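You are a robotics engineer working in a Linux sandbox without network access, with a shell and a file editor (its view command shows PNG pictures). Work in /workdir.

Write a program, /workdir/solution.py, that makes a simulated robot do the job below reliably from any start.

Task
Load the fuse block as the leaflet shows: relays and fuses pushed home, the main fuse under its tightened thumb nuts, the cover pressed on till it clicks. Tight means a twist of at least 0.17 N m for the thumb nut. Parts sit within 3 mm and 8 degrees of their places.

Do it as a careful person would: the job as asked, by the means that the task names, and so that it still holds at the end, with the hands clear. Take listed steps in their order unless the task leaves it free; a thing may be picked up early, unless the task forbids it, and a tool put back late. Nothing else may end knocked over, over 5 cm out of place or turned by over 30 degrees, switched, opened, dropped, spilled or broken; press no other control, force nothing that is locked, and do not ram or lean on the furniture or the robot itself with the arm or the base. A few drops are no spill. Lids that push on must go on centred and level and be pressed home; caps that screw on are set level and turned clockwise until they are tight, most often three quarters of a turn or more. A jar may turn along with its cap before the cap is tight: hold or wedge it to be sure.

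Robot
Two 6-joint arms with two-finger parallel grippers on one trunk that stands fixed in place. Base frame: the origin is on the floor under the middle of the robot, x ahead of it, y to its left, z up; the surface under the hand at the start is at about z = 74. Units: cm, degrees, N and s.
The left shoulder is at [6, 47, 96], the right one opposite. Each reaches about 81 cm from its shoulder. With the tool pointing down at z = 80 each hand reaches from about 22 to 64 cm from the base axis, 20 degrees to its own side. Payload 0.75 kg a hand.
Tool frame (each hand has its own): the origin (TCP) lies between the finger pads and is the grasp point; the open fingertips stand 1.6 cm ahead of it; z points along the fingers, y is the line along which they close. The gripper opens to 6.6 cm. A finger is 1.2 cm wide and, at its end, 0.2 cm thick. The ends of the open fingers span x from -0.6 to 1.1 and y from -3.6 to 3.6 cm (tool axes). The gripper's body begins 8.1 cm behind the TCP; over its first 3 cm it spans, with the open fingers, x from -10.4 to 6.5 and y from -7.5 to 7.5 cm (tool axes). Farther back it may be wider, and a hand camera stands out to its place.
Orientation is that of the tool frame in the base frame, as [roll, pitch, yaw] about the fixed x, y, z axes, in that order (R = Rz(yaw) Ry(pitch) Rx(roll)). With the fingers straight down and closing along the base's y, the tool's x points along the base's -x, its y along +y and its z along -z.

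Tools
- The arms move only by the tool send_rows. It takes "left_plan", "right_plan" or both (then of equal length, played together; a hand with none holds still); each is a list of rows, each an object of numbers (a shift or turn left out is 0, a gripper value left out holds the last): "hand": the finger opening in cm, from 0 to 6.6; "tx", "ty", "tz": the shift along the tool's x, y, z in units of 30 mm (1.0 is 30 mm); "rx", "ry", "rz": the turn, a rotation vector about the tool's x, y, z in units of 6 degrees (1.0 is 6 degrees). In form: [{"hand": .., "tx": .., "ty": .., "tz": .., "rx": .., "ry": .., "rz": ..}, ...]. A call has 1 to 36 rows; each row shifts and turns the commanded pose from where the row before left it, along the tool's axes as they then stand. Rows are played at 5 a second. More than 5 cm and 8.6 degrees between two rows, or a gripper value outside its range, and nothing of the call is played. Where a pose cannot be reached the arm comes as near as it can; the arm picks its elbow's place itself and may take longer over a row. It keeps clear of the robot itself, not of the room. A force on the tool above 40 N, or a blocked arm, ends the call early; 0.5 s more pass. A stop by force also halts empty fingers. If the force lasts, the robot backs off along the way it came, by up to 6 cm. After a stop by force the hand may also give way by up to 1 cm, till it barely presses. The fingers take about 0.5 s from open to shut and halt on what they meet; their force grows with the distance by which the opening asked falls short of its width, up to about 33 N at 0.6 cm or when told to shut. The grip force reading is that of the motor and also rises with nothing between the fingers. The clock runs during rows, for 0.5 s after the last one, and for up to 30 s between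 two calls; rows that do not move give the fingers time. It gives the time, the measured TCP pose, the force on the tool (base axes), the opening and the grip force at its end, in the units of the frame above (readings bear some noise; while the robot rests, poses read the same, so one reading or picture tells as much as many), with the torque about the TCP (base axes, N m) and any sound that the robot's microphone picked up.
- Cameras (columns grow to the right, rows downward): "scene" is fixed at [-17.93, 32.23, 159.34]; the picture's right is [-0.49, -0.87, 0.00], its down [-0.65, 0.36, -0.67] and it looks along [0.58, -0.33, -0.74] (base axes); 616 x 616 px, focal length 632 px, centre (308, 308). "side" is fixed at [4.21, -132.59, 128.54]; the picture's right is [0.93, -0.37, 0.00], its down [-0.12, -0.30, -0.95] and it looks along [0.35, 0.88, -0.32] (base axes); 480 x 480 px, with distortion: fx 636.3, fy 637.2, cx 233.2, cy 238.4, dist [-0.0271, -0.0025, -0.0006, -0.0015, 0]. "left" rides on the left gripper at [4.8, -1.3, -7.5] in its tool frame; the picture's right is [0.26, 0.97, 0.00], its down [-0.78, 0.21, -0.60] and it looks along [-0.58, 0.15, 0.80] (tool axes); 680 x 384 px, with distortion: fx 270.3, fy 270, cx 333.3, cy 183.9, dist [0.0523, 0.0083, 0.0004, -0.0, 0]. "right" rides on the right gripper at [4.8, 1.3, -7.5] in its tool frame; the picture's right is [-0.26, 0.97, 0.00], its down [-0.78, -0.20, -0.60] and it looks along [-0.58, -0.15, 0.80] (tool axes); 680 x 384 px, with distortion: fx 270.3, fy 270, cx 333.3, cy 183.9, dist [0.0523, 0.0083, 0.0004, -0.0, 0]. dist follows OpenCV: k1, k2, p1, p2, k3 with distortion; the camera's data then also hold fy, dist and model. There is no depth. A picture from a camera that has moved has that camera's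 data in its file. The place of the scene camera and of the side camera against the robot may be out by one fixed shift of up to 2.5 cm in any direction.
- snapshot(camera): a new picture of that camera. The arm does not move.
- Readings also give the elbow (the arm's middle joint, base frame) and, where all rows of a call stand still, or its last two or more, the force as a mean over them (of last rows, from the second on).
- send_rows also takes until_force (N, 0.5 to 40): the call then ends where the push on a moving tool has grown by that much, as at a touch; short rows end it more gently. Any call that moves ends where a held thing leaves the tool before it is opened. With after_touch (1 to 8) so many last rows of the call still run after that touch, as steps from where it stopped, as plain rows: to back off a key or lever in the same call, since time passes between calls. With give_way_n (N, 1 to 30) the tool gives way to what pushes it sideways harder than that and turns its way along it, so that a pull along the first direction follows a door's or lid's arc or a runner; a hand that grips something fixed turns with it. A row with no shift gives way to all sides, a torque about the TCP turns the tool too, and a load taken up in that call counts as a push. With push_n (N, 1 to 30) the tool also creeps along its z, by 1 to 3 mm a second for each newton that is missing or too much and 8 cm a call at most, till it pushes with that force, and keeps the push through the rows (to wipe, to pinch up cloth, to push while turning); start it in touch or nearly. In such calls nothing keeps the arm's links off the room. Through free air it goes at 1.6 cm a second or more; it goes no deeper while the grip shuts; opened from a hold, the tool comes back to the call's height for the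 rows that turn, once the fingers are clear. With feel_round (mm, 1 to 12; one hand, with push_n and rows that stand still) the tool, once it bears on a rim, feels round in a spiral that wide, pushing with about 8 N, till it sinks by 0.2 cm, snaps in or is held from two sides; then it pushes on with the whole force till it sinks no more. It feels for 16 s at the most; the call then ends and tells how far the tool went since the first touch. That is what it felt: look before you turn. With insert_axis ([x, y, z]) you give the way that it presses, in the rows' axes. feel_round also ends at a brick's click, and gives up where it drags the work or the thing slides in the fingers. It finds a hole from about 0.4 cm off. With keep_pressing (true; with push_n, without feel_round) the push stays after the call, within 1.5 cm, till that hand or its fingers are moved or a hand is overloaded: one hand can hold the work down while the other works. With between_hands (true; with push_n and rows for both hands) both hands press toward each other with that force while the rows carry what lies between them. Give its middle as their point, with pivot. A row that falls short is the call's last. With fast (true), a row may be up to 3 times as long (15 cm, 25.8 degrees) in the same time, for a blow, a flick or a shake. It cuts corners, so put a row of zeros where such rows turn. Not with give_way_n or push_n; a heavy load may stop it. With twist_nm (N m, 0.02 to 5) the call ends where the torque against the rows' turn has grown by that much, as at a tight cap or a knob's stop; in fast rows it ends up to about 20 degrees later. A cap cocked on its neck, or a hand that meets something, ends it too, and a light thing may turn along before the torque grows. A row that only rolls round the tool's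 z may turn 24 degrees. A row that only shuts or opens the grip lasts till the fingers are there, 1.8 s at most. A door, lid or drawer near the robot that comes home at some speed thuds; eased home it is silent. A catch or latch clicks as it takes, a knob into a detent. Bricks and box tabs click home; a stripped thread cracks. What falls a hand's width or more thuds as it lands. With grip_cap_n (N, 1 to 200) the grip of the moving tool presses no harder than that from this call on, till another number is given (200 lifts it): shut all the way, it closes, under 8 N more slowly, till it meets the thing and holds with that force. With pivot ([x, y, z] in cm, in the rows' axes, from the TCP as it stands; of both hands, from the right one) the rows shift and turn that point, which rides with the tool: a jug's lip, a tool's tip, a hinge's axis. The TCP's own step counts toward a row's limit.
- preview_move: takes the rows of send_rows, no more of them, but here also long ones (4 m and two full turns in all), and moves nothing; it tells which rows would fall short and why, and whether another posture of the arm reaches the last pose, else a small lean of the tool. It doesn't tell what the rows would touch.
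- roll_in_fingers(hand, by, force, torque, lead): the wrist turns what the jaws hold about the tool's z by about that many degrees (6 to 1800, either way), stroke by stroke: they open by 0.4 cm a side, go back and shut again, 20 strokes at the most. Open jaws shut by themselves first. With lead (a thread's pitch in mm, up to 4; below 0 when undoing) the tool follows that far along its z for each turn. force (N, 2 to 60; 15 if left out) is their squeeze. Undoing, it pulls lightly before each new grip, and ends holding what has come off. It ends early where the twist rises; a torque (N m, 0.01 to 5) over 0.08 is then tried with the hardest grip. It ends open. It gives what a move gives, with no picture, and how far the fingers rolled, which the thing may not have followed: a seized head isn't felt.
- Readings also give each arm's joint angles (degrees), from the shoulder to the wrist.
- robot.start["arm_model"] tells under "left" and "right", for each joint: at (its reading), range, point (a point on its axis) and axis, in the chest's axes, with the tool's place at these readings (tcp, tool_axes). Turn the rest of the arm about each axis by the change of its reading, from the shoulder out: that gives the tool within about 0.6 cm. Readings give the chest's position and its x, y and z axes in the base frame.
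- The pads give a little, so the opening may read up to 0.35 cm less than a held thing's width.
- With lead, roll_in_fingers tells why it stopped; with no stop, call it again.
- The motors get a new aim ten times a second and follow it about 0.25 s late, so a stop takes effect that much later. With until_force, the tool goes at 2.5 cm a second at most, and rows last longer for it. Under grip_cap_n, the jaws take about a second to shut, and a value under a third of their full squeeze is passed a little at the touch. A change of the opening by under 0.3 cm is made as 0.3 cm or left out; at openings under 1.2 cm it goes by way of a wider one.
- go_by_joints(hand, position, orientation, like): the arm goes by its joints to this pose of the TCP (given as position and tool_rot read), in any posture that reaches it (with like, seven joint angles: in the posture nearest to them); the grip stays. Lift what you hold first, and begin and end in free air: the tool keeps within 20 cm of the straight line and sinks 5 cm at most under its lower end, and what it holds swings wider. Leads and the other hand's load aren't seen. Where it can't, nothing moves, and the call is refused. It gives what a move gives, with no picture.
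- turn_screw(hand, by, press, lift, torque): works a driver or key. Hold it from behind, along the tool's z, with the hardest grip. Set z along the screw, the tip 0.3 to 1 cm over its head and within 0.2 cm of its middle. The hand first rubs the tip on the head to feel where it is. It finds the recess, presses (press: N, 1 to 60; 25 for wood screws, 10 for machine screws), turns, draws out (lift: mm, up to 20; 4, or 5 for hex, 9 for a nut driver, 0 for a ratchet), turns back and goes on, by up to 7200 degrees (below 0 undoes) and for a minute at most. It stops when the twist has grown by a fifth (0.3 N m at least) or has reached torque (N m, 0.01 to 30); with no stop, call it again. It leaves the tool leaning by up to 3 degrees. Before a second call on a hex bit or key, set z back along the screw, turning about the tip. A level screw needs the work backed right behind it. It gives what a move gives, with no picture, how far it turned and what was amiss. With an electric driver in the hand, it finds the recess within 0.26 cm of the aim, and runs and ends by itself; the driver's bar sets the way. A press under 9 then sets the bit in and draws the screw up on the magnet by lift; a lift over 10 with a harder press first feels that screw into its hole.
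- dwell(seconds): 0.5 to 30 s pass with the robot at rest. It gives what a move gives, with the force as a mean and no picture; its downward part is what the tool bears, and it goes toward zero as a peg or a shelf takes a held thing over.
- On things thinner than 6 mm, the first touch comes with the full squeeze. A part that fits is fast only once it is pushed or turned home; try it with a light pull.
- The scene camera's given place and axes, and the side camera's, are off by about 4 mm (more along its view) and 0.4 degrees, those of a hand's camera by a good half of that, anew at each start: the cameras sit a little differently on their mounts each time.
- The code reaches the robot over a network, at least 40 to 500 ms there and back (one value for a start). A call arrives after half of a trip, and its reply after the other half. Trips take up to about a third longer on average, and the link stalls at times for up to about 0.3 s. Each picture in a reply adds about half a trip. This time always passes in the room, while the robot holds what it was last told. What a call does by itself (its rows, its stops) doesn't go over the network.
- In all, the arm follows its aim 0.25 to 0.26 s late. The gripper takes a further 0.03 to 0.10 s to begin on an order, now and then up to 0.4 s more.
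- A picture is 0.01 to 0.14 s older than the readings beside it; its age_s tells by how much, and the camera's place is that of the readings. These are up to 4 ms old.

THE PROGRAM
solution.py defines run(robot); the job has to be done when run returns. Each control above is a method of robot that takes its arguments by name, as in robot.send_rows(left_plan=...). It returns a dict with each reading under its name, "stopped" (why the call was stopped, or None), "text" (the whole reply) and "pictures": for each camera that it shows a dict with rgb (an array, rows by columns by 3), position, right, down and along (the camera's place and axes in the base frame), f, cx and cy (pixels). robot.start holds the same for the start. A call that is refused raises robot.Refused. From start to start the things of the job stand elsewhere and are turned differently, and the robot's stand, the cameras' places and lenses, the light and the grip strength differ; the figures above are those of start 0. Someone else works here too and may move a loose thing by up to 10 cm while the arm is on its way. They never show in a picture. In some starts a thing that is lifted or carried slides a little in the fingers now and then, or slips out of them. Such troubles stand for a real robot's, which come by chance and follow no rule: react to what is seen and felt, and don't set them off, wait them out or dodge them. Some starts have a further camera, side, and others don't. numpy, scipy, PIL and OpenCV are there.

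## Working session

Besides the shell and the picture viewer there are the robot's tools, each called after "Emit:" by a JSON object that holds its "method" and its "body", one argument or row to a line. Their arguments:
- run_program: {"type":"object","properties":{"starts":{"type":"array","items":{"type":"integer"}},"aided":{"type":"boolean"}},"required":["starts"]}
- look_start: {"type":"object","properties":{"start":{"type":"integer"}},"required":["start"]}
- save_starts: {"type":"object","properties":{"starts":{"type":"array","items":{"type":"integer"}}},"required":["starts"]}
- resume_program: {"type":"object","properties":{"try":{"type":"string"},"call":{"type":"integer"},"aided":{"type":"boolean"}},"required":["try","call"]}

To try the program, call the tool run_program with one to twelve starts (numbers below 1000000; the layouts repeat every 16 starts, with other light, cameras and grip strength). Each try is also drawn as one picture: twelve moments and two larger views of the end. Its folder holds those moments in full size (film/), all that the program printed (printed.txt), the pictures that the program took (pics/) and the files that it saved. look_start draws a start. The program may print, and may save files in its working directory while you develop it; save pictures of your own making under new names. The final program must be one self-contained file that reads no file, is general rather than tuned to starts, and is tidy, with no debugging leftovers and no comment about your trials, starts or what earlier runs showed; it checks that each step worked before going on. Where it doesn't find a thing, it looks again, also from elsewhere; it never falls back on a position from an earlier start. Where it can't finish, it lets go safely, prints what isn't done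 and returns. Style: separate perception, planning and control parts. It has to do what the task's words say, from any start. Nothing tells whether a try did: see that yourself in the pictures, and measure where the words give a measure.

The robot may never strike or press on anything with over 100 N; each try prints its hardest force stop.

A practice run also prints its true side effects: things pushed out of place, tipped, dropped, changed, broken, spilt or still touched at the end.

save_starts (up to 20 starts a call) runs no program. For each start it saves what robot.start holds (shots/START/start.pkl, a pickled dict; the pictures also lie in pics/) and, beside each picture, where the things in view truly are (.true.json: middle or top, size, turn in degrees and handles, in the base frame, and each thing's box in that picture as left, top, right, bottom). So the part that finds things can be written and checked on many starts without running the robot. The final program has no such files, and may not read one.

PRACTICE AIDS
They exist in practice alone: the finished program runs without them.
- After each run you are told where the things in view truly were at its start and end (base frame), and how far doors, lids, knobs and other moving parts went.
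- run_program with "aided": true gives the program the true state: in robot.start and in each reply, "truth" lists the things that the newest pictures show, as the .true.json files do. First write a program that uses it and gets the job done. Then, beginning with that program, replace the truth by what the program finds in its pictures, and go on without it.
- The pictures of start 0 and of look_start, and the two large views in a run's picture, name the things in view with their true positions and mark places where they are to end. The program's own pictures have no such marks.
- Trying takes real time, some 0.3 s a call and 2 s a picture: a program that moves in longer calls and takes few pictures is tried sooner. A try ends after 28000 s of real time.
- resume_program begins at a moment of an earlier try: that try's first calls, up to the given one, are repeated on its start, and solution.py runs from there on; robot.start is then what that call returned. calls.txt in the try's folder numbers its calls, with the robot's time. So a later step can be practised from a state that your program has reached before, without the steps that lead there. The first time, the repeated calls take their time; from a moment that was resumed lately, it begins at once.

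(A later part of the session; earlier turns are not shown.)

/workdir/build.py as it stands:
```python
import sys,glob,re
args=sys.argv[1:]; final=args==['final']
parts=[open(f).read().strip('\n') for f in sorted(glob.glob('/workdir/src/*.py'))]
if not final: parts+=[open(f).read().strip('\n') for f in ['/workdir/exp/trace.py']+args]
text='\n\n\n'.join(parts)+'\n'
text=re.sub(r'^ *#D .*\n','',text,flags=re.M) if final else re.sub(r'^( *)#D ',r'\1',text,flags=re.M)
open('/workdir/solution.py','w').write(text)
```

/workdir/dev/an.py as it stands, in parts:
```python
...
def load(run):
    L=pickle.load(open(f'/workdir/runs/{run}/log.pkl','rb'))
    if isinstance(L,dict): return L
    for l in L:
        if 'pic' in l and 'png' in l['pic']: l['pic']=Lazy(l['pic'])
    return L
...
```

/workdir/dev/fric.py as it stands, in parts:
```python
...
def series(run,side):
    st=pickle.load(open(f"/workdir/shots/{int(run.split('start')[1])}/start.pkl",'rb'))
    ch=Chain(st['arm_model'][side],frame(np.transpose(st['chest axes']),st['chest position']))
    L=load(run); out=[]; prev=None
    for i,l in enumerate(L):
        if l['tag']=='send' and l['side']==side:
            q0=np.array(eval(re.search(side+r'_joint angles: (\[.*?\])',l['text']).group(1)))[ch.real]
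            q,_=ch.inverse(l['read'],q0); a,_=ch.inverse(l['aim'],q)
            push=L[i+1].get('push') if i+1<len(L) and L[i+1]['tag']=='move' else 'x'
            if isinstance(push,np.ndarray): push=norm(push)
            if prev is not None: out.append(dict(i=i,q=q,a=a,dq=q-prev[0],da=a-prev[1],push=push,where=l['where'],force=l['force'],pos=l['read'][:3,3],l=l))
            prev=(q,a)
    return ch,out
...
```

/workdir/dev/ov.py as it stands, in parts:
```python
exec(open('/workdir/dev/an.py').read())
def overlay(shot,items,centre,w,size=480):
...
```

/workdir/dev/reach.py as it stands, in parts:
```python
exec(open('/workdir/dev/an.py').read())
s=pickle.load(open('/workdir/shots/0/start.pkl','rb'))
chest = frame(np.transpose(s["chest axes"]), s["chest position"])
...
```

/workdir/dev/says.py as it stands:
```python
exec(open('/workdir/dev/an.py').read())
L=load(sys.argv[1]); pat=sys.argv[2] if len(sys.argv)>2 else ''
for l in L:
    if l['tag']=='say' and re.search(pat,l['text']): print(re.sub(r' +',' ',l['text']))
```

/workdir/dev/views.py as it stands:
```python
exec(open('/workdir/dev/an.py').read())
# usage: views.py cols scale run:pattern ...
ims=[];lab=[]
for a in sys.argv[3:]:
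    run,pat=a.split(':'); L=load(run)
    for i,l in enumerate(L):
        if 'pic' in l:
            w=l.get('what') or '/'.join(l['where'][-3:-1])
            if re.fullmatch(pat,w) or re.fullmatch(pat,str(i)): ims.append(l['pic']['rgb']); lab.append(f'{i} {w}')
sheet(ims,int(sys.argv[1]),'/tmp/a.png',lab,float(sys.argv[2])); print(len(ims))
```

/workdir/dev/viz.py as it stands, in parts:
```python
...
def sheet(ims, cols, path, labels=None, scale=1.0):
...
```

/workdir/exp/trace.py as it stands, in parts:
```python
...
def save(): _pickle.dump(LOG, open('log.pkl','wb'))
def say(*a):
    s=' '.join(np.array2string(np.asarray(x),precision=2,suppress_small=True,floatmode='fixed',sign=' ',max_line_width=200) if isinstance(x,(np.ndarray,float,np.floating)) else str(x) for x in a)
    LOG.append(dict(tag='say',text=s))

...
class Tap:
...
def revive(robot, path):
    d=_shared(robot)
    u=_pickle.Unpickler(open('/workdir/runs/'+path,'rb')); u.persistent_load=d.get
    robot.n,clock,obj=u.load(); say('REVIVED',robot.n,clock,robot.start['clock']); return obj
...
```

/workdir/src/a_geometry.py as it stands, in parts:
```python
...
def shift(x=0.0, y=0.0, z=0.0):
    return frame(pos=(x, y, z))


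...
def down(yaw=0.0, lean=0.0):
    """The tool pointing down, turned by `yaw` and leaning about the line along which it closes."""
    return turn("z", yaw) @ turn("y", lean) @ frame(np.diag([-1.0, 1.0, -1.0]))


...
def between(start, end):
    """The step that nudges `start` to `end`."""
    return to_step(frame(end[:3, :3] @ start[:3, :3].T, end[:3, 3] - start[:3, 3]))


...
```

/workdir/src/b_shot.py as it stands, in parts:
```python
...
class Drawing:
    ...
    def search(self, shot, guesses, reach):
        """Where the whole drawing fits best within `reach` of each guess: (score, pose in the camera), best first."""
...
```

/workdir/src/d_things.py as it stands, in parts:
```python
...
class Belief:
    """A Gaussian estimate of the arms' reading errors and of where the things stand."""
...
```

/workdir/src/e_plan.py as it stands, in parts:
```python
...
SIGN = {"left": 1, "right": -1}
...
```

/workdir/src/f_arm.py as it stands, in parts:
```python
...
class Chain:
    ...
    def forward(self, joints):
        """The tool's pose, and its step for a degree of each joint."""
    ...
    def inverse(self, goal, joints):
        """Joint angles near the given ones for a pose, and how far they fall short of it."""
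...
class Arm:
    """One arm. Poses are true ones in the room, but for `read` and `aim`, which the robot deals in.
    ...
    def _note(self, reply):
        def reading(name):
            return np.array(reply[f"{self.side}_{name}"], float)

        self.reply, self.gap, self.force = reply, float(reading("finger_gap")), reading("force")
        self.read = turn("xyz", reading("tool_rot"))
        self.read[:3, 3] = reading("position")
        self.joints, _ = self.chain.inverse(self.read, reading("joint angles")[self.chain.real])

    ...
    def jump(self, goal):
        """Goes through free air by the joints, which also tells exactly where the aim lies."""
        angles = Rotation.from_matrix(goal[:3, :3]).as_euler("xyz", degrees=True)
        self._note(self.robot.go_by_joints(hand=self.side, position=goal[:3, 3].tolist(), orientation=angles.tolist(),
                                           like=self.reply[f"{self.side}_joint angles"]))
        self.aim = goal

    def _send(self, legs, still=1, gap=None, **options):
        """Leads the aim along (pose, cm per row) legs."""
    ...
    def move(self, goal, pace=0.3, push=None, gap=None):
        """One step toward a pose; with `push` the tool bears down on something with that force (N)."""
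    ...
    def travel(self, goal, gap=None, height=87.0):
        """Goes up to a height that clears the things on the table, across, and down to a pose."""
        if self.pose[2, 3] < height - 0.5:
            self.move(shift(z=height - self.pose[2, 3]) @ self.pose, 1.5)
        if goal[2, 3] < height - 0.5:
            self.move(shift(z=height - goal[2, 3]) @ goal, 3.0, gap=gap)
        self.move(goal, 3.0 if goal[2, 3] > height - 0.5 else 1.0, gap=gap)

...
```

```bash
cd /workdir && python3 dev/says.py 024_start0
```

```text
rises [ 10.35 16.30 12.84 18.19 11.97 17.78] [ 0.03 0.07 0.08]
mount right [ 4.66 1.36 -7.43] 1
rises [ 9.62 17.64 12.84 19.34 11.05 18.99] [-0.11 0.29 -0.17]
mount left [ 4.79 -1.00 -7.64] 1
found block [47.47 -3.87 -3.09] from [ 46.00 3.00 92.00]
found cover [ 47.85 -46.63 -29.36] from [ 44.00 -32.00 96.00]
lost main fuse
found main fuse [ 52.82 -22.44 69.53] from [ 44.00 -32.00 96.00]
take main fuse gap 1.80 off [-0.04 0.19 -0.07 0.15 0.16 0.23] lean 0.00
 bring 1 1 [-0.15 -0.12 2.98 -0.16 0.12 -0.12] F 4.60 
 line_up 1 1 [-0.04 -0.07 2.00 -0.03 0.21 -0.12] F 3.80 
 line_up 1 1 [ 0.01 -0.02 1.30 -0.01 0.06 -0.09] F 4.10 
 enter 1 1 [-0.06 0.05 0.16 -0.01 0.26 -0.15] F 5.00 
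 place_main_fuse 1 1 [-0.06 0.04 -0.13 -0.05 0.24 -0.11] F 7.40 
 inspect MAIN 1 None
CHECKPOINT fuse 55 93.50
found thumb nut [ 42.97 -26.95 -0.48] from [ 44.00 -32.00 96.00]
take thumb nut gap 2.36 off [-0.02 0.10 -0.01 -0.22 -0.06 0.74] lean 0.00
 bring 1 1 [-0.17 -0.07 2.14 -0.07 -0.25 -0.02] F 0.30 
 line_up 1 1 [-0.11 -0.06 1.55 -0.17 -0.07 -0.13] F -1.20 
 line_up 1 1 [-0.02 -0.01 0.67 -0.17 0.10 -0.17] F 3.60 
 start_nut 1 1 [ 0.01 -0.05 0.58 -0.19 0.07 0.02] F 4.80 
 engage [ 0.08 0.01 0.03 0.02 0.01 0.07 0.04 0.10] 2.36
CHECKPOINT start0 96 160.60
 inspect far stud 1 [ 0.01 -0.03 0.55 -0.00 0.01 -0.00]
 stroke 0.55 [ 0.00 0.04 0.59] gap 2.29 [ 0.08 0.07 0.00] lag [ 0.50 0.20 0.30] 
 inspect far stud 1 [ 0.02 -0.04 0.50 -0.01 0.01 -0.00]
 stroke 0.50 [ 0.01 -0.05 0.39] gap 2.29 [ 0.10 0.02 0.01] lag [ 0.40 0.30 0.60] 
 inspect far stud 1 [ 0.02 0.00 0.52 0.00 0.02 0.00]
 stroke 0.52 [ 0.32 -0.44 0.65] gap 2.33 [ 0.04 0.03 0.12] lag [ 0.70 0.50 0.70] 
 inspect far stud 1 [ 0.01 -0.02 0.47 -0.01 0.00 -0.00]
 stroke 0.47 [ 0.32 0.35 0.67] gap 2.33 [ 0.05 0.03 0.05] lag [ 1.20 0.80 0.80] 
 inspect far stud 1 [ 0.04 -0.03 0.44 -0.02 0.01 -0.00]
 stroke 0.44 [ 0.06 0.08 0.49] gap 2.36 [ 0.07 -0.01 0.09] lag [ 0.40 0.20 0.20] 
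 inspect far stud 1 [ 0.02 -0.02 0.42 -0.01 0.02 0.00]
 stroke 0.42 [ 0.08 -0.02 0.65] gap 2.36 [ 0.07 0.02 0.09] lag [ 0.40 0.20 0.50] 
 inspect far stud 1 [ 0.01 -0.04 0.35 -0.01 0.02 -0.00]
 stroke 0.35 [-0.01 0.12 0.48] gap 2.36 [ 0.06 0.04 0.06] lag [ 0.40 0.10 0.90] 
 inspect far stud 1 [ 0.00 -0.03 0.33 -0.00 0.02 -0.00]
 stroke 0.33 [-0.01 -0.02 0.67] gap 2.36 [ 0.04 0.02 0.05] lag [ 0.60 0.50 0.50] 
 inspect far stud 1 [ 0.02 -0.02 0.26 -0.01 0.02 -0.00]
 stroke 0.26 [ 0.03 0.06 0.75] gap 2.36 [ 0.07 0.03 0.06] lag [ 0.20 0.10 0.30] 
 inspect far stud 1 [ 0.02 0.00 0.30 -0.00 0.02 0.00]
 stroke 0.30 [-0.09 0.32 0.61] gap 2.29 [ 0.04 0.03 0.03] lag [ 0.70 0.40 0.10] 
 inspect far stud 1 [ 0.01 -0.01 0.25 -0.00 0.03 0.00]
 stroke 0.25 [-0.39 0.42 0.58] gap 2.29 [ 0.50] lag [ 4.20] 
 stroke 0.00 [ 0.11 0.21 0.49] gap 2.33 [-0.01 0.04 0.05 0.01 0.07 0.06 0.05 0.05 0.08 0.04] lag [ 0.10 0.30 0.30 0.10 -0.00 -0.00 0.40 0.40 0.40 0.40] 
 stroke 0.00 [-0.01 -0.07 0.41] gap 2.36 [ 0.05 0.00 0.05 0.05 0.03 -0.01 0.09 0.00 0.01 0.01] lag [ 0.00 0.20 0.30 0.10 0.10 0.00 0.20 0.00 0.00 0.10] 
 stroke 0.00 [ 0.03 0.03 0.47] gap 2.36 [ 0.06 0.06 0.10 0.07 0.03 0.06 0.00 0.06 0.06 0.05] lag [ 0.50 0.40 0.70 0.50 0.40 0.50 0.50 0.60 0.30 0.50] 
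 stroke 0.00 [ 0.10 -0.00 0.62] gap 2.33 [ 0.03 0.06 0.08 0.08 0.09 0.06 0.07 0.05 0.06 0.06] lag [ 0.30 0.60 0.70 0.50 0.60 0.40 0.40 0.60 0.30 0.30] 
 stroke 0.00 [ 0.08 0.05 0.56] gap 2.33 [ 0.03 0.04 0.05 0.04 0.06 0.06 0.05 0.01 0.07 0.04] lag [ 0.50 0.40 0.30 0.40 0.50 0.00 0.40 0.00 0.20 0.10] 
 stroke 0.00 [ 0.00 -0.00 0.44] gap 2.36 [ 0.00 0.04 0.04 0.04 0.09 0.05 0.09 0.05 0.04 0.02] lag [ 0.30 0.50 0.50 0.60 0.60 0.70 0.50 0.60 0.50 0.30] 
 stroke 0.00 [ 0.04 0.05 0.41] gap 2.33 [ 0.08 0.10 0.09 0.05 0.06 0.05 0.05 0.08 0.07 0.01] lag [ 0.30 0.60 0.60 0.40 0.40 0.50 0.30 0.00 0.10 0.20] 
 stroke 0.00 [ 0.03 -0.04 0.61] gap 2.33 [ 0.06 0.02 0.02 0.06 0.07 0.06 0.06 0.09 0.04 0.05] lag [ 0.60 0.70 0.70 0.70 0.60 0.70 0.70 0.80 0.40 0.60] 
 stroke 0.00 [ 0.10 0.03 0.64] gap 2.36 [ 0.05 0.04 0.05 0.07 0.04 0.09 0.08 0.06 0.03 0.07] lag [ 0.30 0.10 0.00 0.40 0.20 0.30 0.60 0.40 0.20 0.60] 
 stroke 0.00 [ 0.16 -0.05 0.64] gap 2.33 [ 0.05 0.03 0.04 0.03 0.07 0.08 0.08 0.10 0.13 0.05] lag [ 0.50 0.30 0.40 0.60 0.50 0.50 0.90 0.70 0.40 0.60] 
 stroke 0.00 [ 0.06 0.01 0.46] gap 2.33 [ 0.10 0.05 0.06 0.05 0.07 0.04 0.09 0.03 0.11 0.06] lag [ 0.50 0.60 0.60 0.70 0.40 0.20 0.30 0.30 0.40 0.50] 
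 stroke 0.00 [ 0.01 -0.01 0.54] gap 2.36 [ 0.04 0.03 0.06 0.03 0.02 0.00 0.04 0.06 0.03 0.04] lag [ 0.40 0.40 0.30 0.70 0.50 0.30 0.30 0.80 0.30 0.30] 
 inspect far stud 1 [ 0.00 -0.00 0.04 -0.00 0.00 0.00]
CHECKPOINT tight0 396 677.10
found thumb nut [ 32.82 -21.28 -1.16] from [ 44.00 -32.00 96.00]
take thumb nut gap 2.36 off [-0.03 -0.16 0.08 -0.37 -0.20 0.07] lean 0.00
 bring 1 1 [-0.16 -0.06 1.98 0.19 -0.05 -0.22] F 2.10 
 line_up 1 1 [-0.07 -0.08 1.06 -0.04 0.15 -0.11] F 3.20 
 line_up 1 1 [-0.00 -0.01 0.73 -0.58 0.13 -0.06] F -4.20 
 start_nut 1 1 [-0.01 -0.21 0.93 -0.67 0.17 0.14] F 12.30 
 engage [ 0.08 -0.01 0.05 -0.04 0.07 0.09 0.04 -0.01] 2.29
CHECKPOINT start1 440 749.20
 inspect near stud 1 None
 stroke 0.64 [ 0.08 -0.06 0.46] gap 0.00 [] lag [] 
 inspect near stud 1 None
 stroke 0.60 [ 0.07 -0.02 0.52] gap 0.00 [] lag [] 
 inspect near stud 1 None
 stroke 0.56 [-0.10 -0.05 0.35] gap 0.00 [] lag [] 
 inspect near stud 1 None
 stroke 0.52 [ 0.09 0.04 0.53] gap 0.00 [] lag [] 
 inspect near stud 1 None
 stroke 0.48 [ 0.06 0.05 0.56] gap 0.00 [] lag [] 
 inspect near stud 1 None
 stroke 0.44 [-0.00 -0.03 0.45] gap 0.00 [] lag [] 
 inspect near stud 1 None
 stroke 0.40 [-0.16 -0.08 0.49] gap 0.00 [] lag [] 
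 inspect near stud 1 None
 stroke 0.36 [ 0.04 0.00 0.57] gap 0.00 [] lag [] 
 inspect near stud 1 None
 stroke 0.32 [ 0.10 0.04 0.63] gap 0.00 [] lag [] 
 inspect near stud 1 None
 stroke 0.28 [ 0.05 0.03 0.61] gap 0.00 [] lag [] 
 inspect near stud 1 None
 stroke 0.24 [ 0.02 0.09 0.75] gap 0.00 [] lag [] 
 inspect near stud 1 None
 stroke 0.20 [-0.00 -0.15 0.67] gap 0.00 [] lag [] 
 inspect near stud 1 None
 stroke 0.16 [ 0.05 -0.01 0.88] gap 0.00 [] lag [] 
 inspect near stud 1 None
 stroke 0.12 [ 0.02 0.04 0.91] gap 0.00 [] lag [] 
 inspect near stud 1 None
 stroke 0.08 [ 0.05 0.04 0.82] gap 0.00 [] lag [] 
 inspect near stud 1 None
 stroke 0.04 [-0.03 0.11 0.90] gap 0.00 [] lag [] 
 inspect near stud 1 None
 stroke -0.00 [ 0.12 0.03 0.93] gap 0.00 [] lag [] 
 inspect near stud 1 None
 stroke -0.04 [ 0.02 0.07 0.96] gap 0.00 [] lag [] 
 inspect near stud 1 None
 stroke -0.08 [ 0.02 -0.04 1.01] gap 0.00 [] lag [] 
 inspect near stud 1 None
 stroke -0.12 [ 0.08 0.05 1.11] gap 0.00 [] lag [] 
 inspect near stud 1 None
 stroke -0.16 [ 0.08 0.01 1.13] gap 0.00 [] lag [] 
 inspect near stud 1 None
 stroke -0.20 [ 0.12 0.19 1.34] gap 0.00 [] lag [] 
 inspect near stud 1 None
 stroke -0.24 [ 0.21 0.07 1.38] gap 0.00 [] lag [] 
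 inspect near stud 1 None
 stroke -0.28 [-0.02 -0.02 1.15] gap 0.00 [] lag [] 
 inspect near stud 1 None
 stroke -0.32 [ 0.02 0.13 1.37] gap 0.00 [] lag [] 
 inspect near stud 1 None
 stroke -0.36 [-0.02 0.06 1.28] gap 0.00 [] lag [] 
 inspect near stud 1 None
 stroke -0.40 [ 0.01 -0.08 1.28] gap 0.00 [] lag [] 
 inspect near stud 1 None
 stroke -0.44 [ 0.08 -0.25 1.51] gap 0.00 [] lag [] 
 inspect near stud 1 None
 stroke -0.48 [-0.10 0.17 1.30] gap 0.00 [] lag [] 
 inspect near stud 1 None
 stroke -0.52 [ 0.04 0.02 1.55] gap 0.00 [] lag [] 
 stroke 0.00 [ 0.10 -0.09 0.59] gap 0.00 [] lag [] 
 stroke 0.00 [ 0.11 0.00 0.57] gap 0.00 [] lag [] 
 stroke 0.00 [-0.03 0.02 0.43] gap 0.71 [] lag [] 
 stroke 0.00 [ 0.05 -0.02 0.35] gap 0.71 [] lag [] 
 stroke 0.00 [-0.11 0.08 0.29] gap 0.71 [] lag [] 
 stroke 0.00 [ 0.03 -0.05 0.68] gap 0.00 [] lag [] 
 stroke 0.00 [ 0.17 -0.10 0.65] gap 0.00 [] lag [] 
 stroke 0.00 [ 0.04 -0.02 0.51] gap 0.71 [] lag [] 
 stroke 0.00 [ 0.07 -0.03 0.43] gap 0.71 [] lag [] 
 stroke 0.00 [ 0.03 -0.00 0.42] gap 0.71 [] lag [] 
 stroke 0.00 [ 0.06 0.01 0.50] gap 0.00 [] lag [] 
 stroke 0.00 [ 0.01 -0.04 0.45] gap 0.71 [] lag [] 
 inspect near stud 1 None
CHECKPOINT tight1 720 1147.60
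take cover gap 1.40 off [-0.08 -0.19 -0.06 -0.75 0.17 0.14] lean 15.00
 bring 1 0 [ 0.48 -0.04 2.99 -0.27 -0.63 -0.17] F -1.50 
CHECKPOINT cover 739 1178.90
```

```bash
cd /workdir && cat > dev/mv.py <<'EOF'
exec(open('/workdir/dev/an.py').read())
# usage: mv.py run from_regex count [skip]
L=load(sys.argv[1]); i0=[i for i,l in enumerate(L) if l['tag']=='say' and re.search(sys.argv[2],l['text'])][int(sys.argv[4]) if len(sys.argv)>4 else 0]
n=0
for l in L[i0:]:
    if l['tag']=='send': s=l
    if l['tag']=='move':
        print('   ',l['where'][-2][:8].ljust(8),'miss',l['miss'][:3],'dq',l['dq'][:5],'way',np.round(l['way'][:5]).astype(int),'sag',s['sag'][:3],'F',np.round(s['force']).astype(int),l['push'] if l['push'] is not None else '', s['rows'], s['stopped'] or ''); n+=1
    if l['tag']=='say': print(re.sub(' +',' ',l['text'])[:110])
    if n>=int(sys.argv[3]): break
EOF
python3 dev/mv.py 024_start0 'CHECKPOINT start0' 36; echo; python3 dev/mv.py 024_start0 'take thumb' 20 1
```

```text
CHECKPOINT start0 96 160.60
 inspect far stud 1 [ 0.01 -0.03 0.55 -0.00 0.01 -0.00]
    settle   miss [-0.02 -0.07  0.02] dq [-0.02  0.11 -0.25 -0.05  0.41] way [ 1 -1  1 -1 -1] sag [-0.08 -1.39 -0.42] F [22 18 -4]  2 
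    settle   miss [-0.07  0.01  0.05] dq [-0.04  0.01 -0.12  0.28  0.29] way [ 1 -1  1  1 -1] sag [-0.07 -1.44 -0.29] F [17 14 -4]  2 
    settle   miss [ 0.03  0.09  0.07] dq [-0.02  0.03 -0.20  0.21  0.01] way [ 1  0  1 -1 -1] sag [-0.05 -1.45 -0.23] F [ 9  8  0]  2 
    settle   miss [ 0.01 -0.06  0.09] dq [-0.01  0.01 -0.20 -0.12  0.33] way [ 0 -1  1 -1  1] sag [-0.04 -1.46 -0.13] F [-7 -6 -4]  2 
 stroke 0.55 [ 0.00 0.04 0.59] gap 2.29 [ 0.08 0.07 0.00] lag [ 0.50 0.20 0.30] 
 inspect far stud 1 [ 0.02 -0.04 0.50 -0.01 0.01 -0.00]
    settle   miss [ 0.05  0.13 -0.01] dq [ 0.07 -0.25  0.50  0.00 -0.81] way [-1  1 -1  1 -1] sag [-0.04 -1.47 -0.04] F [-14 -13   1]  2 
    settle   miss [-0.06 -0.01 -0.11] dq [ 0.02 -0.13  0.48  0.03 -0.37] way [-1  1 -1  0  1] sag [-0.07 -1.34 -0.28] F [-8 -6  2]  2 
 stroke 0.50 [ 0.01 -0.05 0.39] gap 2.29 [ 0.10 0.02 0.01] lag [ 0.40 0.30 0.60] 
 inspect far stud 1 [ 0.02 0.00 0.52 0.00 0.02 0.00]
    settle   miss [-0.30  0.43  0.17] dq [ 0.51 -0.21  0.09  0.05 -0.05] way [-1 -1  1 -1  1] sag [-0.09 -1.28 -0.53] F [16 16 -5]  5 
    settle   miss [-0.30  0.42  0.21] dq [ 0.51 -0.26  0.10  0.04 -0.02] way [-1  1 -1 -1  1] sag [-0.34 -1.17 -0.57] F [-14  -8   2]  4 
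    settle   miss [-0.26  0.46  0.17] dq [ 0.49 -0.02 -0.29  0.12  0.16] way [-1  1 -1  1  1] sag [-0.60 -1.04 -0.62] F [-16 -11   2]  4 
    settle   miss [-0.24  0.46  0.15] dq [ 0.47  0.04 -0.37  0.12  0.18] way [-1  1  1 -1 -1] sag [-0.84 -1.03 -0.48] F [ 4  8  6]  4 
 stroke 0.52 [ 0.32 -0.44 0.65] gap 2.33 [ 0.04 0.03 0.12] lag [ 0.70 0.50 0.70] 
 inspect far stud 1 [ 0.01 -0.02 0.47 -0.01 0.00 -0.00]
    settle   miss [ 0.49  0.06  0.08] dq [-0.29 -0.25  0.31  0.06 -1.45] way [ 1 -1  1 -1 -1] sag [-1.08 -1.05 -0.29] F [13 12 -9]  4 
    settle   miss [ 0.49  0.07  0.10] dq [-0.25  0.07 -0.36 -0.03 -0.82] way [ 1  1 -1 -1  1] sag [-0.93 -0.92 -0.45] F [-4 -1 -3]  4 
    settle   miss [ 0.52  0.06  0.10] dq [-0.29 -0.09 -0.05  0.03 -1.16] way [ 1 -1  1  1  1] sag [-0.81 -0.96 -0.27] F [ 10   7   1]  4 stopped in row 4 (right hand): the force on the tool passed its limit at 40 N (the readings are from after the stop); the commanded pose is now the measured one
    settle   miss [ 0.43  0.04  0.18] dq [-0.28  0.09 -0.55  0.09 -0.40] way [ 1  1 -1  1  1] sag [-0.81 -0.96 -0.27] F [ -4  -1 -10]  4 
 stroke 0.47 [ 0.32 0.35 0.67] gap 2.33 [ 0.05 0.03 0.05] lag [ 1.20 0.80 0.80] 
 inspect far stud 1 [ 0.04 -0.03 0.44 -0.02 0.01 -0.00]
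    settle   miss [-0.09 -0.96  0.63] dq [-0.64 -0.68  0.16 -0.19  2.15] way [-1 -1  1  1  1] sag [-0.67 -1.00  0.31] F [15 12 -4]  5 
    settle   miss [ 0.14 -0.07  0.43] dq [-0.13 -0.06 -0.73 -0.04  0.78] way [ 1  1 -1  1 -1] sag [-0.23 -0.66  0.23] F [-4 -3  3]  6 
    settle   miss [-0.08 -0.24  0.04] dq [-0.10 -0.15  0.23 -0.12  0.41] way [ 1  1  1 -1 -1] sag [-0.16 -0.63  0.59] F [ 2  2  3]  4 
    settle   miss [ 0.07 -0.03 -0.03] dq [-0.10  0.18 -0.29  0.07  0.15] way [ 1  1 -1  1 -1] sag [-0.12 -0.56  0.48] F [-4 -4  1]  2 
 stroke 0.44 [ 0.06 0.08 0.49] gap 2.36 [ 0.07 -0.01 0.09] lag [ 0.40 0.20 0.20] 
 inspect far stud 1 [ 0.02 -0.02 0.42 -0.01 0.02 0.00]
    settle   miss [ 0.12 -0.07 -0.16] dq [-0.18  0.45 -0.57  0.14  0.29] way [ 1 -1  1 -1 -1] sag [-0.07 -0.65  0.62] F [12 10 -6]  2 
    settle   miss [-0.01 -0.09 -0.11] dq [-0.09 -0.10  0.41  0.07 -0.27] way [ 1 -1  1 -1 -1] sag [ 0.02 -0.87  0.91] F [22 18 -4]  2 
    settle   miss [-0.11 -0.05 -0.07] dq [ 0.05 -0.23  0.58 -0.06 -0.25] way [ 1  1  1 -1  1] sag [ 0.07 -0.82  0.70] F [-16 -13   1]  2 
    settle   miss [-0.00  0.04  0.12] dq [ 0.04 -0.00 -0.23 -0.03  0.23] way [-1  1 -1  1  1] sag [ 0.04 -0.71  0.11] F [-11  -8   1]  2 
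 stroke 0.42 [ 0.08 -0.02 0.65] gap 2.36 [ 0.07 0.02 0.09] lag [ 0.40 0.20 0.50] 
 inspect far stud 1 [ 0.01 -0.04 0.35 -0.01 0.02 -0.00]
    settle   miss [ 0.07  0.04  0.02] dq [ 0.02  0.22 -0.47 -0.11  0.23] way [ 1 -1  1 -1 -1] sag [ 0.02 -0.71  0.22] F [16 13 -4]  2 
    settle   miss [ 0.03  0.20  0.22] dq [ 0.11  0.03 -0.49  0.09  0.19] way [ 1 -1  1  1 -1] sag [ 0.01 -0.82  0.46] F [14 11 -4]  2 
    settle   miss [ 0.10 -0.09  0.04] dq [-0.14 -0.06  0.03  0.01 -0.06] way [-1 -1  1 -1 -1] sag [-0.14 -0.83  0.71] F [20 16 -4]  2 
    settle   miss [ 0.07 -0.11 -0.13] dq [-0.13 -0.07  0.38 -0.00 -0.41] way [ 1  1  1  0 -1] sag [-0.07 -0.80  0.69] F [-2 -2  1]  2 
 stroke 0.35 [-0.01 0.12 0.48] gap 2.36 [ 0.06 0.04 0.06] lag [ 0.40 0.10 0.90] 
 inspect far stud 1 [ 0.00 -0.03 0.33 -0.00 0.02 -0.00]
    settle   miss [-0.05 -0.04  0.05] dq [ 0.08  0.28 -0.62 -0.24  0.79] way [-1 -1 -1 -1  1] sag [ 0.00 -0.77  0.27] F [ 5  4 -6]  2 
 stroke 0.33 [-0.01 -0.02 0.67] gap 2.36 [ 0.04 0.02 0.05] lag [ 0.60 0.50 0.50] 
 inspect far stud 1 [ 0.02 -0.02 0.26 -0.01 0.02 -0.00]
    settle   miss [ 0.04 -0.05  0.06] dq [-0.07 -0.33  0.52  0.04 -0.45] way [ 1  1  1  1 -1] sag [-0.04 -0.91  0.88] F [-10  -8   2]  5 
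 stroke 0.26 [ 0.03 0.06 0.75] gap 2.36 [ 0.07 0.03 0.06] lag [ 0.20 0.10 0.30] 
 inspect far stud 1 [ 0.02 0.00 0.30 -0.00 0.02 0.00]
    settle   miss [-0.25  0.58 -0.05] dq [ 0.46  0.02  0.04  0.45 -0.54] way [-1  0 -1 -1  1] sag [-0.00 -0.74  0.62] F [-5 -2 -6]  5 
    settle   miss [-0.25  0.57  0.05] dq [ 0.47  0.03 -0.18  0.42 -0.24] way [-1  0 -1 -1  1] sag [-0.23 -0.75  0.59] F [15 14 -5]  5 
    settle   miss [ 0.19 -0.51  0.22] dq [-0.49 -0.36  0.28 -0.08  0.36] way [-1 -1  1 -1  1] sag [-0.47 -0.76  0.69] F [14 12 -4]  5 
    settle   miss [ 0.21 -0.28 -0.04] dq [-0.29  0.04 -0.01 -0.17  0.01] way [ 1  1 -1 -1 -1] sag [-0.22 -0.51  0.54] F [-7 -6  3]  4 
 stroke 0.30 [-0.09 0.32 0.61] gap 2.29 [ 0.04 0.03 0.03] lag [ 0.70 0.40 0.10] 
 inspect far stud 1 [ 0.01 -0.01 0.25 -0.00 0.03 0.00]
    settle   miss [-0.27  0.59 -0.10] dq [ 0.59  0.03  0.12  0.13 -0.63] way [-1 -1  1 -1  1] sag [-0.08 -0.53  0.55] F [26 24 -7]  5 
    settle   miss [-0.28  0.56  0.08] dq [ 0.59 -0.07 -0.03  0.09 -0.28] way [-1 -1 -1 -1  1] sag [-0.37 -0.54  0.49] F [ 8 10 -4]  5 
    settle   miss [-0.32  0.52  0.16] dq [ 0.55 -0.03 -0.27  0.20  0.16] way [-1  1 -1  1  1] sag [-0.67 -0.50  0.50] F [ 1  5  2]  5 
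    settle   miss [ 0.15 -0.59 -0.12] dq [-0.50  0.17 -0.07 -0.18  0.69] way [-1  1  1 -1  1] sag [-0.94 -0.49  0.91] F [-13 -10   3]  5 

take thumb nut gap 2.36 off [-0.03 -0.16 0.08 -0.37 -0.20 0.07] lean 0.00
    take     miss [ 0.06  0.11  0.29] dq [ 0.07 -0.55  0.20 -0.03 -0.29] way [ 1 -1 -1  1  1] sag [-0.10 -0.12  0.20] F [ 0  0 -8]  9 
    take     miss [ 0.06  0.05  0.08] dq [ 0.01  0.07 -0.31 -0.03  0.34] way [ 0 -1 -1  1  1] sag [-0.19  0.16  0.10] F [ 0  0 -8]  5 
    travel   miss [-0.17 -0.18  0.09] dq [-0.03 -0.48  0.53  0.00 -0.05] way [ 0 -1 -1  1  1] sag [-0.20  0.12  0.26] F [-1  1 -8]  5 
    travel   miss [ 0.08 -0.24 -0.23] dq [-0.26  0.47 -0.38  0.00  0.61] way [ 1  1 -1  1  1] sag [-0.18  0.36 -0.01] F [-13 -11   0]  7 
    bring    miss [ 0.14 -0.00 -0.51] dq [-0.12  0.86 -0.58  0.04  0.04] way [ 1  1 -1  1 -1] sag [-0.05  0.13  0.18] F [-7 -7  2]  7 
 bring 1 1 [-0.16 -0.06 1.98 0.19 -0.05 -0.22] F 2.10 
    settle   miss [ 0.13  0.01 -0.25] dq [-0.03  0.39 -0.23 -0.16 -0.21] way [ 1  1  1 -1 -1] sag [ 0.01 -0.30  0.56] F [ 4  3  3]  5 
 line_up 1 1 [-0.07 -0.08 1.06 -0.04 0.15 -0.11] F 3.20 
    settle   miss [-0.04 -0.01 -0.20] dq [ 0.02 -0.11  0.61  0.01 -0.74] way [ 0 -1  1  1 -1] sag [ 0.02 -0.50  0.68] F [15 15 -4]  2 
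 line_up 1 1 [-0.00 -0.01 0.73 -0.58 0.13 -0.06] F -4.20 
    settle   miss [-0.14 -0.15  0.01] dq [-0.05 -0.50  0.92  0.09 -0.49] way [ 0  1 -1  1  1] sag [ 0.01 -0.44  0.38] F [-12 -10   1]  2 
    settle   miss [-0.02 -0.12 -0.01] dq [-0.05  0.28 -0.49 -0.09  0.82] way [ 1  1 -1 -1  1] sag [ 0.04 -0.19 -0.08] F [-11 -10   4]  5 
    settle   miss [-0.01 -0.11  0.00] dq [-0.10  0.09 -0.16  0.06  0.41] way [ 1 -1  1  1 -1] sag [ 0.06 -0.33  0.16] F [13 12 -2]  4 
    settle   miss [ 0.09  0.10  0.06] dq [ 0.02 -0.07 -0.00 -0.03 -0.33] way [ 1 -1  1 -1 -1] sag [ 0.11 -0.38  0.24] F [13 10 -3]  4 
    start_nu miss [ 0.13  0.16  0.39] dq [ 0.06 -0.36 -0.14 -0.08 -0.13] way [-1  1  1  1 -1] sag [ 0.10 -0.34  0.24] F [-5 -4  8] 0.0 4 
    start_nu miss [ 0.15  0.18  0.48] dq [ 0.06 -0.37 -0.30 -0.08  0.04] way [-1  1  1  1  0] sag [ 0.10 -0.34  0.24] F [  1   1  12] 2.0 4 
 start_nut 1 1 [-0.01 -0.21 0.93 -0.67 0.17 0.14] F 12.30 
 engage [ 0.08 -0.01 0.05 -0.04 0.07 0.09 0.04 -0.01] 2.29
    start_nu miss [ 0.15  0.14  0.35] dq [ 0.01  0.07 -0.84 -0.02  0.64] way [ 0  0  0  0  0] sag [ 0.10 -0.34  0.24] F [-4 -4  0] 0.0 2 
CHECKPOINT start1 440 749.20
 inspect near stud 1 None
    settle   miss [-0.07  0.17  0.11] dq [ 0.19 -0.02 -0.18 -0.01  0.11] way [-1 -1  1 -1 -1] sag [ 0.10 -0.34  0.24] F [16 14 -3]  4 
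    settle   miss [-0.04  0.05 -0.04] dq [ 0.11 -0.04  0.17 -0.11 -0.25] way [-1  1  1 -1 -1] sag [ 0.01 -0.33  0.33] F [ 6  5  1]  2 
 stroke 0.64 [ 0.08 -0.06 0.46] gap 0.00 [] lag [] 
 inspect near stud 1 None
    settle   miss [-0.08 -0.05 -0.05] dq [-0.03 -0.03  0.17  0.14  0.02] way [ 0  1 -1  1  1] sag [-0.05 -0.31  0.24] F [-10  -9  -1]  2 
    settle   miss [-0.01  0.03  0.02] dq [-0.04 -0.01 -0.02  0.19 -0.01] way [ 1  1 -1 -1  0] sag [-0.03 -0.29  0.16] F [-12 -11   1]  2 
 stroke 0.60 [ 0.07 -0.02 0.52] gap 0.00 [] lag [] 
 inspect near stud 1 None
    settle   miss [ 0.20  0.12  0.22] dq [ 0.01  0.11 -0.68 -0.14  0.29] way [ 0 -1  1 -1 -1] sag [-0.01 -0.29  0.17] F [ 9  8 -4]  4 
    settle   miss [ 0.11  0.05  0.04] dq [ 0.02  0.01 -0.12 -0.15 -0.16] way [ 0 -1  1  1 -1] sag [-0.01 -0.35  0.51] F [13 11 -3]  4 
```

```bash
cd /workdir && cat > dev/sd.py <<'EOF'
exec(open('/workdir/dev/an.py').read())
# usage: sd.py run from_regex count [skip]
class R: pass
r=R(); r.start=pickle.load(open('/workdir/shots/0/start.pkl','rb')); A={s:Arm(r,s,Belief()) for s in SIGN}
L=load(sys.argv[1]); i0=[i for i,l in enumerate(L) if l['tag']=='say' and re.search(sys.argv[2],l['text'])][int(sys.argv[4]) if len(sys.argv)>4 else 0]
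n=0
for l in L[i0:]:
    if l['tag']=='send':
        a=A[l['side']]; g=lambda k: np.array(eval(re.search(l['side']+'_'+k+r': (\[.*?\])',l['text']).group(1)))
        q0=g('joint angles')[a.chain.real]; q,_=a.chain.inverse(l['read'],q0); qa,_=a.chain.inverse(l['aim'],q)
        J=a.chain.forward(q)[1]; tau=np.degrees(J[:3].T@l['force'])/100+J[3:].T@g('moment')
        print(l['where'][-2][:6].ljust(6),'q',np.round(q,2),'lead',qa-q,'tau',-tau,'gap',l['gap'],l['rows']); n+=1
    if l['tag']=='say': print(re.sub(' +',' ',l['text'])[:110])
    if n>=int(sys.argv[3]): break
EOF
python3 dev/sd.py 024_start0 'inspect far' 40 1
```

```text
 inspect far stud 1 [ 0.02 -0.04 0.50 -0.01 0.01 -0.00]
move   q [ 38.85  55.65  45.60  -1.38  80.87 -18.67] lead [-0.23 -0.34 -0.83  0.37  0.25 -0.40] tau [ 0.81 -1.96 -4.41  0.37 -3.52  0.01] gap 3.29 2
move   q [ 38.80  55.77  45.58  -1.35  81.31 -18.72] lead [-0.22 -0.33 -1.06  0.21  0.54 -0.44] tau [ 0.07 -0.26 -1.85  0.13 -1.72 -0.00] gap 3.29 2
grip   q [ 38.77  55.79  45.57  -1.36  81.30 -18.75] lead [-0.19 -0.35 -1.05  0.21  0.55 -0.41] tau [-0.17  1.37  0.61 -0.14 -0.14  0.03] gap 2.29 4
roll   q [38.76 56.19 44.78 -1.25 81.99 20.67] lead [-0.18 -0.75 -0.28  0.14 -0.14  0.15] tau [ 0.23 -1.68 -3.38  0.01 -2.51  0.09] gap 2.29 7
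roll   q [38.74 56.26 44.67 -1.20 82.08 60.68] lead [-0.17 -0.83 -0.15  0.12 -0.25  0.14] tau [ 0.05 -0.50 -1.66 -0.27 -1.49  0.03] gap 2.29 7
roll   q [ 38.76  56.38  44.46  -1.24  82.23 100.46] lead [-0.20 -0.96  0.09  0.16 -0.45  0.35] tau [-0.21 -0.17 -1.27 -0.32 -1.34  0.02] gap 2.29 7
 stroke 0.50 [ 0.01 -0.05 0.39] gap 2.29 [ 0.10 0.02 0.01] lag [ 0.40 0.30 0.60] 
grip   q [ 38.74  56.40  44.44  -1.22  82.24 100.74] lead [-0.18 -0.98  0.11  0.14 -0.45  0.08] tau [-0.39 -0.63 -1.92 -0.24 -1.68  0.01] gap 3.29 4
roll   q [ 39.28  56.33  44.74  -1.06  81.17 -17.79] lead [-0.70 -0.89 -0.22 -0.09  0.68 -1.38] tau [-0.50  0.19  1.07 -0.18  0.98 -0.21] gap 3.32 16
 inspect far stud 1 [ 0.02 0.00 0.52 0.00 0.02 0.00]
move   q [ 39.28  55.60  45.31  -1.27  81.56 -18.27] lead [-0.72 -1.95 -0.30  0.07  0.40 -0.95] tau [-1.23  0.81  4.87 -0.62  4.92 -0.09] gap 3.32 5
move   q [ 39.27  55.55  45.33  -1.28  81.58 -18.57] lead [-0.97 -0.03 -0.97  0.06  0.40 -0.93] tau [-1.17 -1.05 -3.41 -0.52 -3.03 -0.09] gap 3.32 4
move   q [ 39.25  55.79  44.94  -1.20  81.76 -18.91] lead [-1.20 -0.14 -0.63 -0.03  0.15 -0.73] tau [-0.78 -1.18 -4.02 -0.31 -3.59 -0.04] gap 3.32 4
move   q [ 39.24  55.86  44.86  -1.20  81.78 -18.92] lead [-1.43 -0.55  0.20 -0.21 -0.23 -0.48] tau [-1.94  4.10  3.51 -0.63  1.36 -0.08] gap 3.32 4
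grip   q [ 38.91  55.90  44.62  -1.06  80.96 -18.87] lead [-1.10 -0.60  0.43 -0.35  0.59 -0.53] tau [-1.33  3.77  3.95 -0.56  2.17 -0.03] gap 2.33 4
roll   q [38.61 55.90 44.63 -1.41 80.89 20.69] lead [-0.81 -0.59  0.41  0.03  0.67 -0.10] tau [-1.24  2.50  2.59 -0.22  1.49  0.03] gap 2.33 7
roll   q [38.35 55.91 44.69 -1.56 81.40 60.67] lead [-0.55 -0.60  0.37  0.21  0.13 -0.09] tau [-0.08  4.39  3.12 -0.07  1.16  0.02] gap 2.33 7
roll   q [ 38.20  55.53  45.49  -1.40  81.77 100.33] lead [-0.41 -0.24 -0.40  0.05 -0.28  0.25] tau [-0.54  5.65  3.20 -0.04  0.39  0.11] gap 2.33 7
 stroke 0.52 [ 0.32 -0.44 0.65] gap 2.33 [ 0.04 0.03 0.12] lag [ 0.70 0.50 0.70] 
grip   q [ 37.83  55.51  45.82  -1.36  81.05 100.75] lead [-0.03 -0.22 -0.73  0.01  0.44 -0.17] tau [-0.06  2.39  1.46 -0.03  0.14  0.01] gap 3.32 4
roll   q [ 38.46  55.91  45.05  -1.23  80.48 -17.78] lead [-0.66 -0.61  0.00 -0.19  1.07 -1.62] tau [-0.92  2.80  4.14 -0.50  2.85 -0.23] gap 3.29 16
 inspect far stud 1 [ 0.01 -0.02 0.47 -0.01 0.00 -0.00]
move   q [ 38.48  55.49  45.81  -1.27  79.93 -17.84] lead [-0.67 -1.68 -0.30 -0.22  1.62 -1.69] tau [-0.62 -2.05  2.46 -0.38  4.01 -0.22] gap 3.25 4
move   q [ 38.53  55.81  45.14  -1.36  80.55 -18.09] lead [-0.57 -0.11 -0.39 -0.15  1.89 -1.93] tau [-0.90 -1.70 -1.22 -0.39 -0.08 -0.26] gap 3.25 4
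move   q [ 38.48  55.65  45.44  -1.30  80.21 -18.14] lead [ 0.00  0.00  0.00  0.00  0.00  0.00] tau [ 0.17  1.79  3.05  0.09  2.19 -0.02] gap 3.29 4
move   q [ 38.50  55.83  44.94  -1.24  80.97 -18.35] lead [-0.41 -0.17  0.58 -0.22  1.88 -2.03] tau [-0.39 -5.33 -3.06 -0.16  0.01 -0.34] gap 3.22 4
grip   q [ 38.83  55.93  44.77  -1.07  81.63 -19.64] lead [-0.75 -0.26  0.76 -0.39  1.22 -0.74] tau [-0.56 -0.50 -0.37 -0.19  0.21 -0.10] gap 2.33 4
roll   q [38.67 56.10 44.46 -1.22 82.11 18.98] lead [-0.59 -0.43  1.06 -0.21  0.74  0.63] tau [-0.82  1.44  2.27 -0.25  1.76  0.05] gap 2.33 7
roll   q [38.53 56.11 44.43 -1.22 82.35 59.27] lead [-0.46 -0.45  1.09 -0.18  0.49  0.34] tau [-0.61  1.89  3.25 -0.24  2.75  0.02] gap 2.33 7
roll   q [38.47 55.89 44.91 -1.19 82.32 99.16] lead [-0.40 -0.24  0.64 -0.20  0.47  0.45] tau [-0.52  3.53  6.14 -0.11  4.69  0.05] gap 2.33 7
 stroke 0.47 [ 0.32 0.35 0.67] gap 2.33 [ 0.05 0.03 0.05] lag [ 1.20 0.80 0.80] 
grip   q [38.30 55.82 45.32 -1.33 82.83 99.73] lead [-0.23 -0.17  0.24 -0.07 -0.04 -0.13] tau [-0.08 -0.54 -0.38 -0.16  0.02 -0.03] gap 3.22 4
roll   q [ 38.29  55.91  44.82  -1.45  83.48 -19.94] lead [-0.20 -0.25  0.71 -0.01 -0.62 -0.44] tau [ 0.19  1.23  1.63  0.07  0.93 -0.02] gap 3.22 16
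 inspect far stud 1 [ 0.04 -0.03 0.44 -0.02 0.01 -0.00]
move   q [ 38.07  55.16  45.44  -1.43  83.73 -20.46] lead [ 0.09 -1.20  0.45  0.12 -0.79  0.19] tau [-0.36  0.21  3.57  0.03  3.57  0.03] gap 3.22 5
move   q [ 38.58  55.78  44.55  -1.27  82.35 -19.08] lead [ 0.02  0.27  0.66  0.06 -0.66 -0.19] tau [-0.10  0.70 -0.70  0.00 -1.17 -0.00] gap 3.22 6
move   q [ 38.61  55.69  45.51  -1.36  81.99 -19.32] lead [ 0.05  0.40  0.66  0.15 -0.68  0.25] tau [-0.42  1.81  1.36 -0.00  0.33  0.05] gap 3.22 4
move   q [ 38.61  56.01  44.98  -1.16  81.72 -18.74] lead [ 0.10  0.15  0.47  0.14 -0.63  0.10] tau [ 0.34 -0.25 -1.21  0.25 -1.31  0.04] gap 3.22 2
grip   q [ 38.78  56.03  44.97  -1.19  81.82 -18.58] lead [-0.06  0.13  0.48  0.17 -0.72 -0.07] tau [-0.17 -1.78 -4.68 -0.29 -3.92  0.02] gap 2.36 4
roll   q [38.69 56.04 45.01 -1.09 81.76 20.88] lead [ 0.02  0.12  0.44  0.10 -0.66  0.46] tau [ 0.01  3.14  1.99  0.07  0.35  0.07] gap 2.36 6
roll   q [38.57 56.03 45.08 -1.00 81.78 60.98] lead [ 0.13  0.13  0.38  0.04 -0.71  0.36] tau [ 0.35  5.18  4.20 -0.09  1.61  0.00] gap 2.36 6
roll   q [ 38.57  56.07  45.00  -1.01  81.97 101.03] lead [ 0.14  0.07  0.49  0.05 -0.94  0.31] tau [ 0.17 -0.87 -3.47  0.17 -2.98  0.07] gap 2.36 6
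 stroke 0.44 [ 0.06 0.08 0.49] gap 2.36 [ 0.07 -0.01 0.09] lag [ 0.40 0.20 0.20] 
grip   q [ 38.57  56.12  44.91  -1.01  82.02 101.03] lead [ 0.14  0.03  0.58  0.05 -0.98  0.31] tau [-0.07 -1.27 -3.60 -0.02 -3.29  0.00] gap 3.25 4
roll   q [ 38.60  56.10  44.82  -1.15  81.81 -18.46] lead [ 0.11  0.06  0.63  0.13 -0.71 -0.19] tau [ 0.05 -0.58 -2.15 -0.05 -1.95  0.00] gap 3.25 17
 inspect far stud 1 [ 0.02 -0.02 0.42 -0.01 0.02 0.00]
move   q [ 38.59  56.14  45.02  -1.19  81.66 -18.66] lead [ 0.23 -1.98  1.50 -0.20 -0.84 -0.18] tau [-0.06 -0.82  2.63 -0.12  3.36 -0.01] gap 3.25 2
move   q [ 38.68  55.58  46.00  -1.26  81.10 -18.65] lead [ 0.24 -1.65  0.80 -0.20 -0.42 -0.21] tau [-0.09  1.46  5.98 -0.01  5.46 -0.02] gap 3.25 2
```

```bash
cd /workdir && cat > exp/s1.py <<'EOF'
def go(robot):
    j=revive(robot,'024_start0/cp_fuse.pkl'); arm=j.right.arm
    g=shift(44,-22,92)@down(20)
    def probe(tag):
        for k in range(8): arm.move(shift(z=1.5*(k%2),x=1.0*(k%2))@g,0.5)
        say(tag,'sag',arm.sag)
    arm.travel(g); probe('before')
    for way in (-4,4):
        before=arm.aim
        arm._send([(shift(z=way)@arm.aim,0.5)],until_force=0.5)
        say(arm.reply['stopped'], 'moved', between(before,arm.read)); probe(f'after {way}')
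        arm.jump(arm.aim); arm.sag=np.array([0,-1.15,-.6,0,0,0]); probe('jumped')
def run(robot):
    try: go(Tap(robot))
    finally: save()
EOF
python3 build.py exp/s1.py; python3 dev/views.py 2 1.2 '024_start0:go/seek|take/close_in|go/take|go/bring|bring/offset' >/dev/null; python3 - <<'EOF'
exec(open('/workdir/dev/an.py').read())
L=[l for l in load('024_start0') if l['tag']=='look'][-8:]
sheet([l['pic']['rgb'] for l in L[::2]+L[-1:]+L[-3:-2]],2,'/tmp/a.png',['/'.join(l['where']) for l in L[::2]+L[-1:]+L[-3:-2]],1.15)
EOF
```

```text
(no output)
```

Emit:
{"method": "resume_program", "body": {
  "try": "024_start0",
  "call": 55,
  "aided": true
}}

```text
start 0: the program ran to its end; ended at 179 s after 46 calls; force stops 0; side effects: none; picture: runs/025_start0/film.png
truly, at the start (base frame, cm): main fuse middle [53.6, -22.5, 74.7], turned -109.0 degrees; large relay middle [47.0, 34.6, 76.5], turned 91.0 degrees; large relay middle [47.0, 40.1, 76.5], turned 91.0 degrees; large relay middle [47.1, 29.1, 76.5], turned 91.0 degrees; small relay middle [47.1, 23.6, 76.5], turned 91.0 degrees; small relay middle [41.4, 18.0, 76.5], turned 91.0 degrees; small relay middle [41.3, 23.5, 76.5], turned 91.0 degrees; small relay middle [47.2, 18.1, 76.5], turned 91.0 degrees; maxi fuse middle [36.5, 29.0, 76.2], turned 91.0 degrees; maxi fuse middle [41.2, 34.5, 76.2], turned 91.0 degrees; maxi fuse middle [36.4, 40.0, 76.2], turned 91.0 degrees; maxi fuse middle [36.6, 18.0, 76.2], turned 91.0 degrees; maxi fuse middle [36.4, 34.5, 76.2], turned 91.0 degrees; maxi fuse middle [41.2, 40.0, 76.2], turned 91.0 degrees; maxi fuse middle [36.5, 23.5, 76.2], turned 91.0 degrees; maxi fuse middle [41.3, 29.0, 76.2], turned 91.0 degrees
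truly, at the end (base frame, cm): main fuse middle [47.6, -11.6, 79.8], turned -90.0 degrees; large relay middle [47.0, 34.6, 76.5], turned 91.0 degrees; large relay middle [47.0, 40.1, 76.5], turned 91.0 degrees; large relay middle [47.1, 29.1, 76.5], turned 91.0 degrees; small relay middle [47.1, 23.6, 76.5], turned 91.0 degrees; small relay middle [41.4, 18.0, 76.5], turned 91.0 degrees; small relay middle [41.3, 23.5, 76.5], turned 91.0 degrees; small relay middle [47.2, 18.1, 76.5], turned 91.0 degrees; maxi fuse middle [36.5, 29.0, 76.2], turned 91.0 degrees; maxi fuse middle [41.2, 34.5, 76.2], turned 91.0 degrees; maxi fuse middle [36.4, 40.0, 76.2], turned 91.0 degrees; maxi fuse middle [36.6, 18.0, 76.2], turned 91.0 degrees; maxi fuse middle [36.4, 34.5, 76.2], turned 91.0 degrees; maxi fuse middle [41.2, 40.0, 76.2], turned 91.0 degrees; maxi fuse middle [36.5, 23.5, 76.2], turned 91.0 degrees; maxi fuse middle [41.3, 29.0, 76.2], turned 91.0 degrees
```

```bash
cd /workdir && python3 dev/says.py 025_start0
```

```text
REVIVED 55 93.50 93.80
before sag [-0.23 -0.97 -0.49 0.31 0.01 -0.50]
stopped in row 2 (right hand): the force on the tool changed by as much as was asked; the commanded pose now lies on the row's line, as far along as the tool got moved [-0.44 -0.11 -0.80 -1.09 0.81 -0.14]
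after -4 sag [ 0.22 -0.52 0.47 -0.38 -0.11 0.66]
jumped sag [-0.05 -1.06 -0.54 0.08 0.03 -0.04]
stopped in row 2 (right hand): the force on the tool changed by as much as was asked; the commanded pose now lies on the row's line, as far along as the tool got moved [-0.39 -0.05 -0.56 -0.52 0.89 0.08]
after 4 sag [ 0.06 -0.73 0.40 0.28 -0.22 0.09]
jumped sag [-0.08 -1.04 -0.77 0.16 0.26 -0.21]
```

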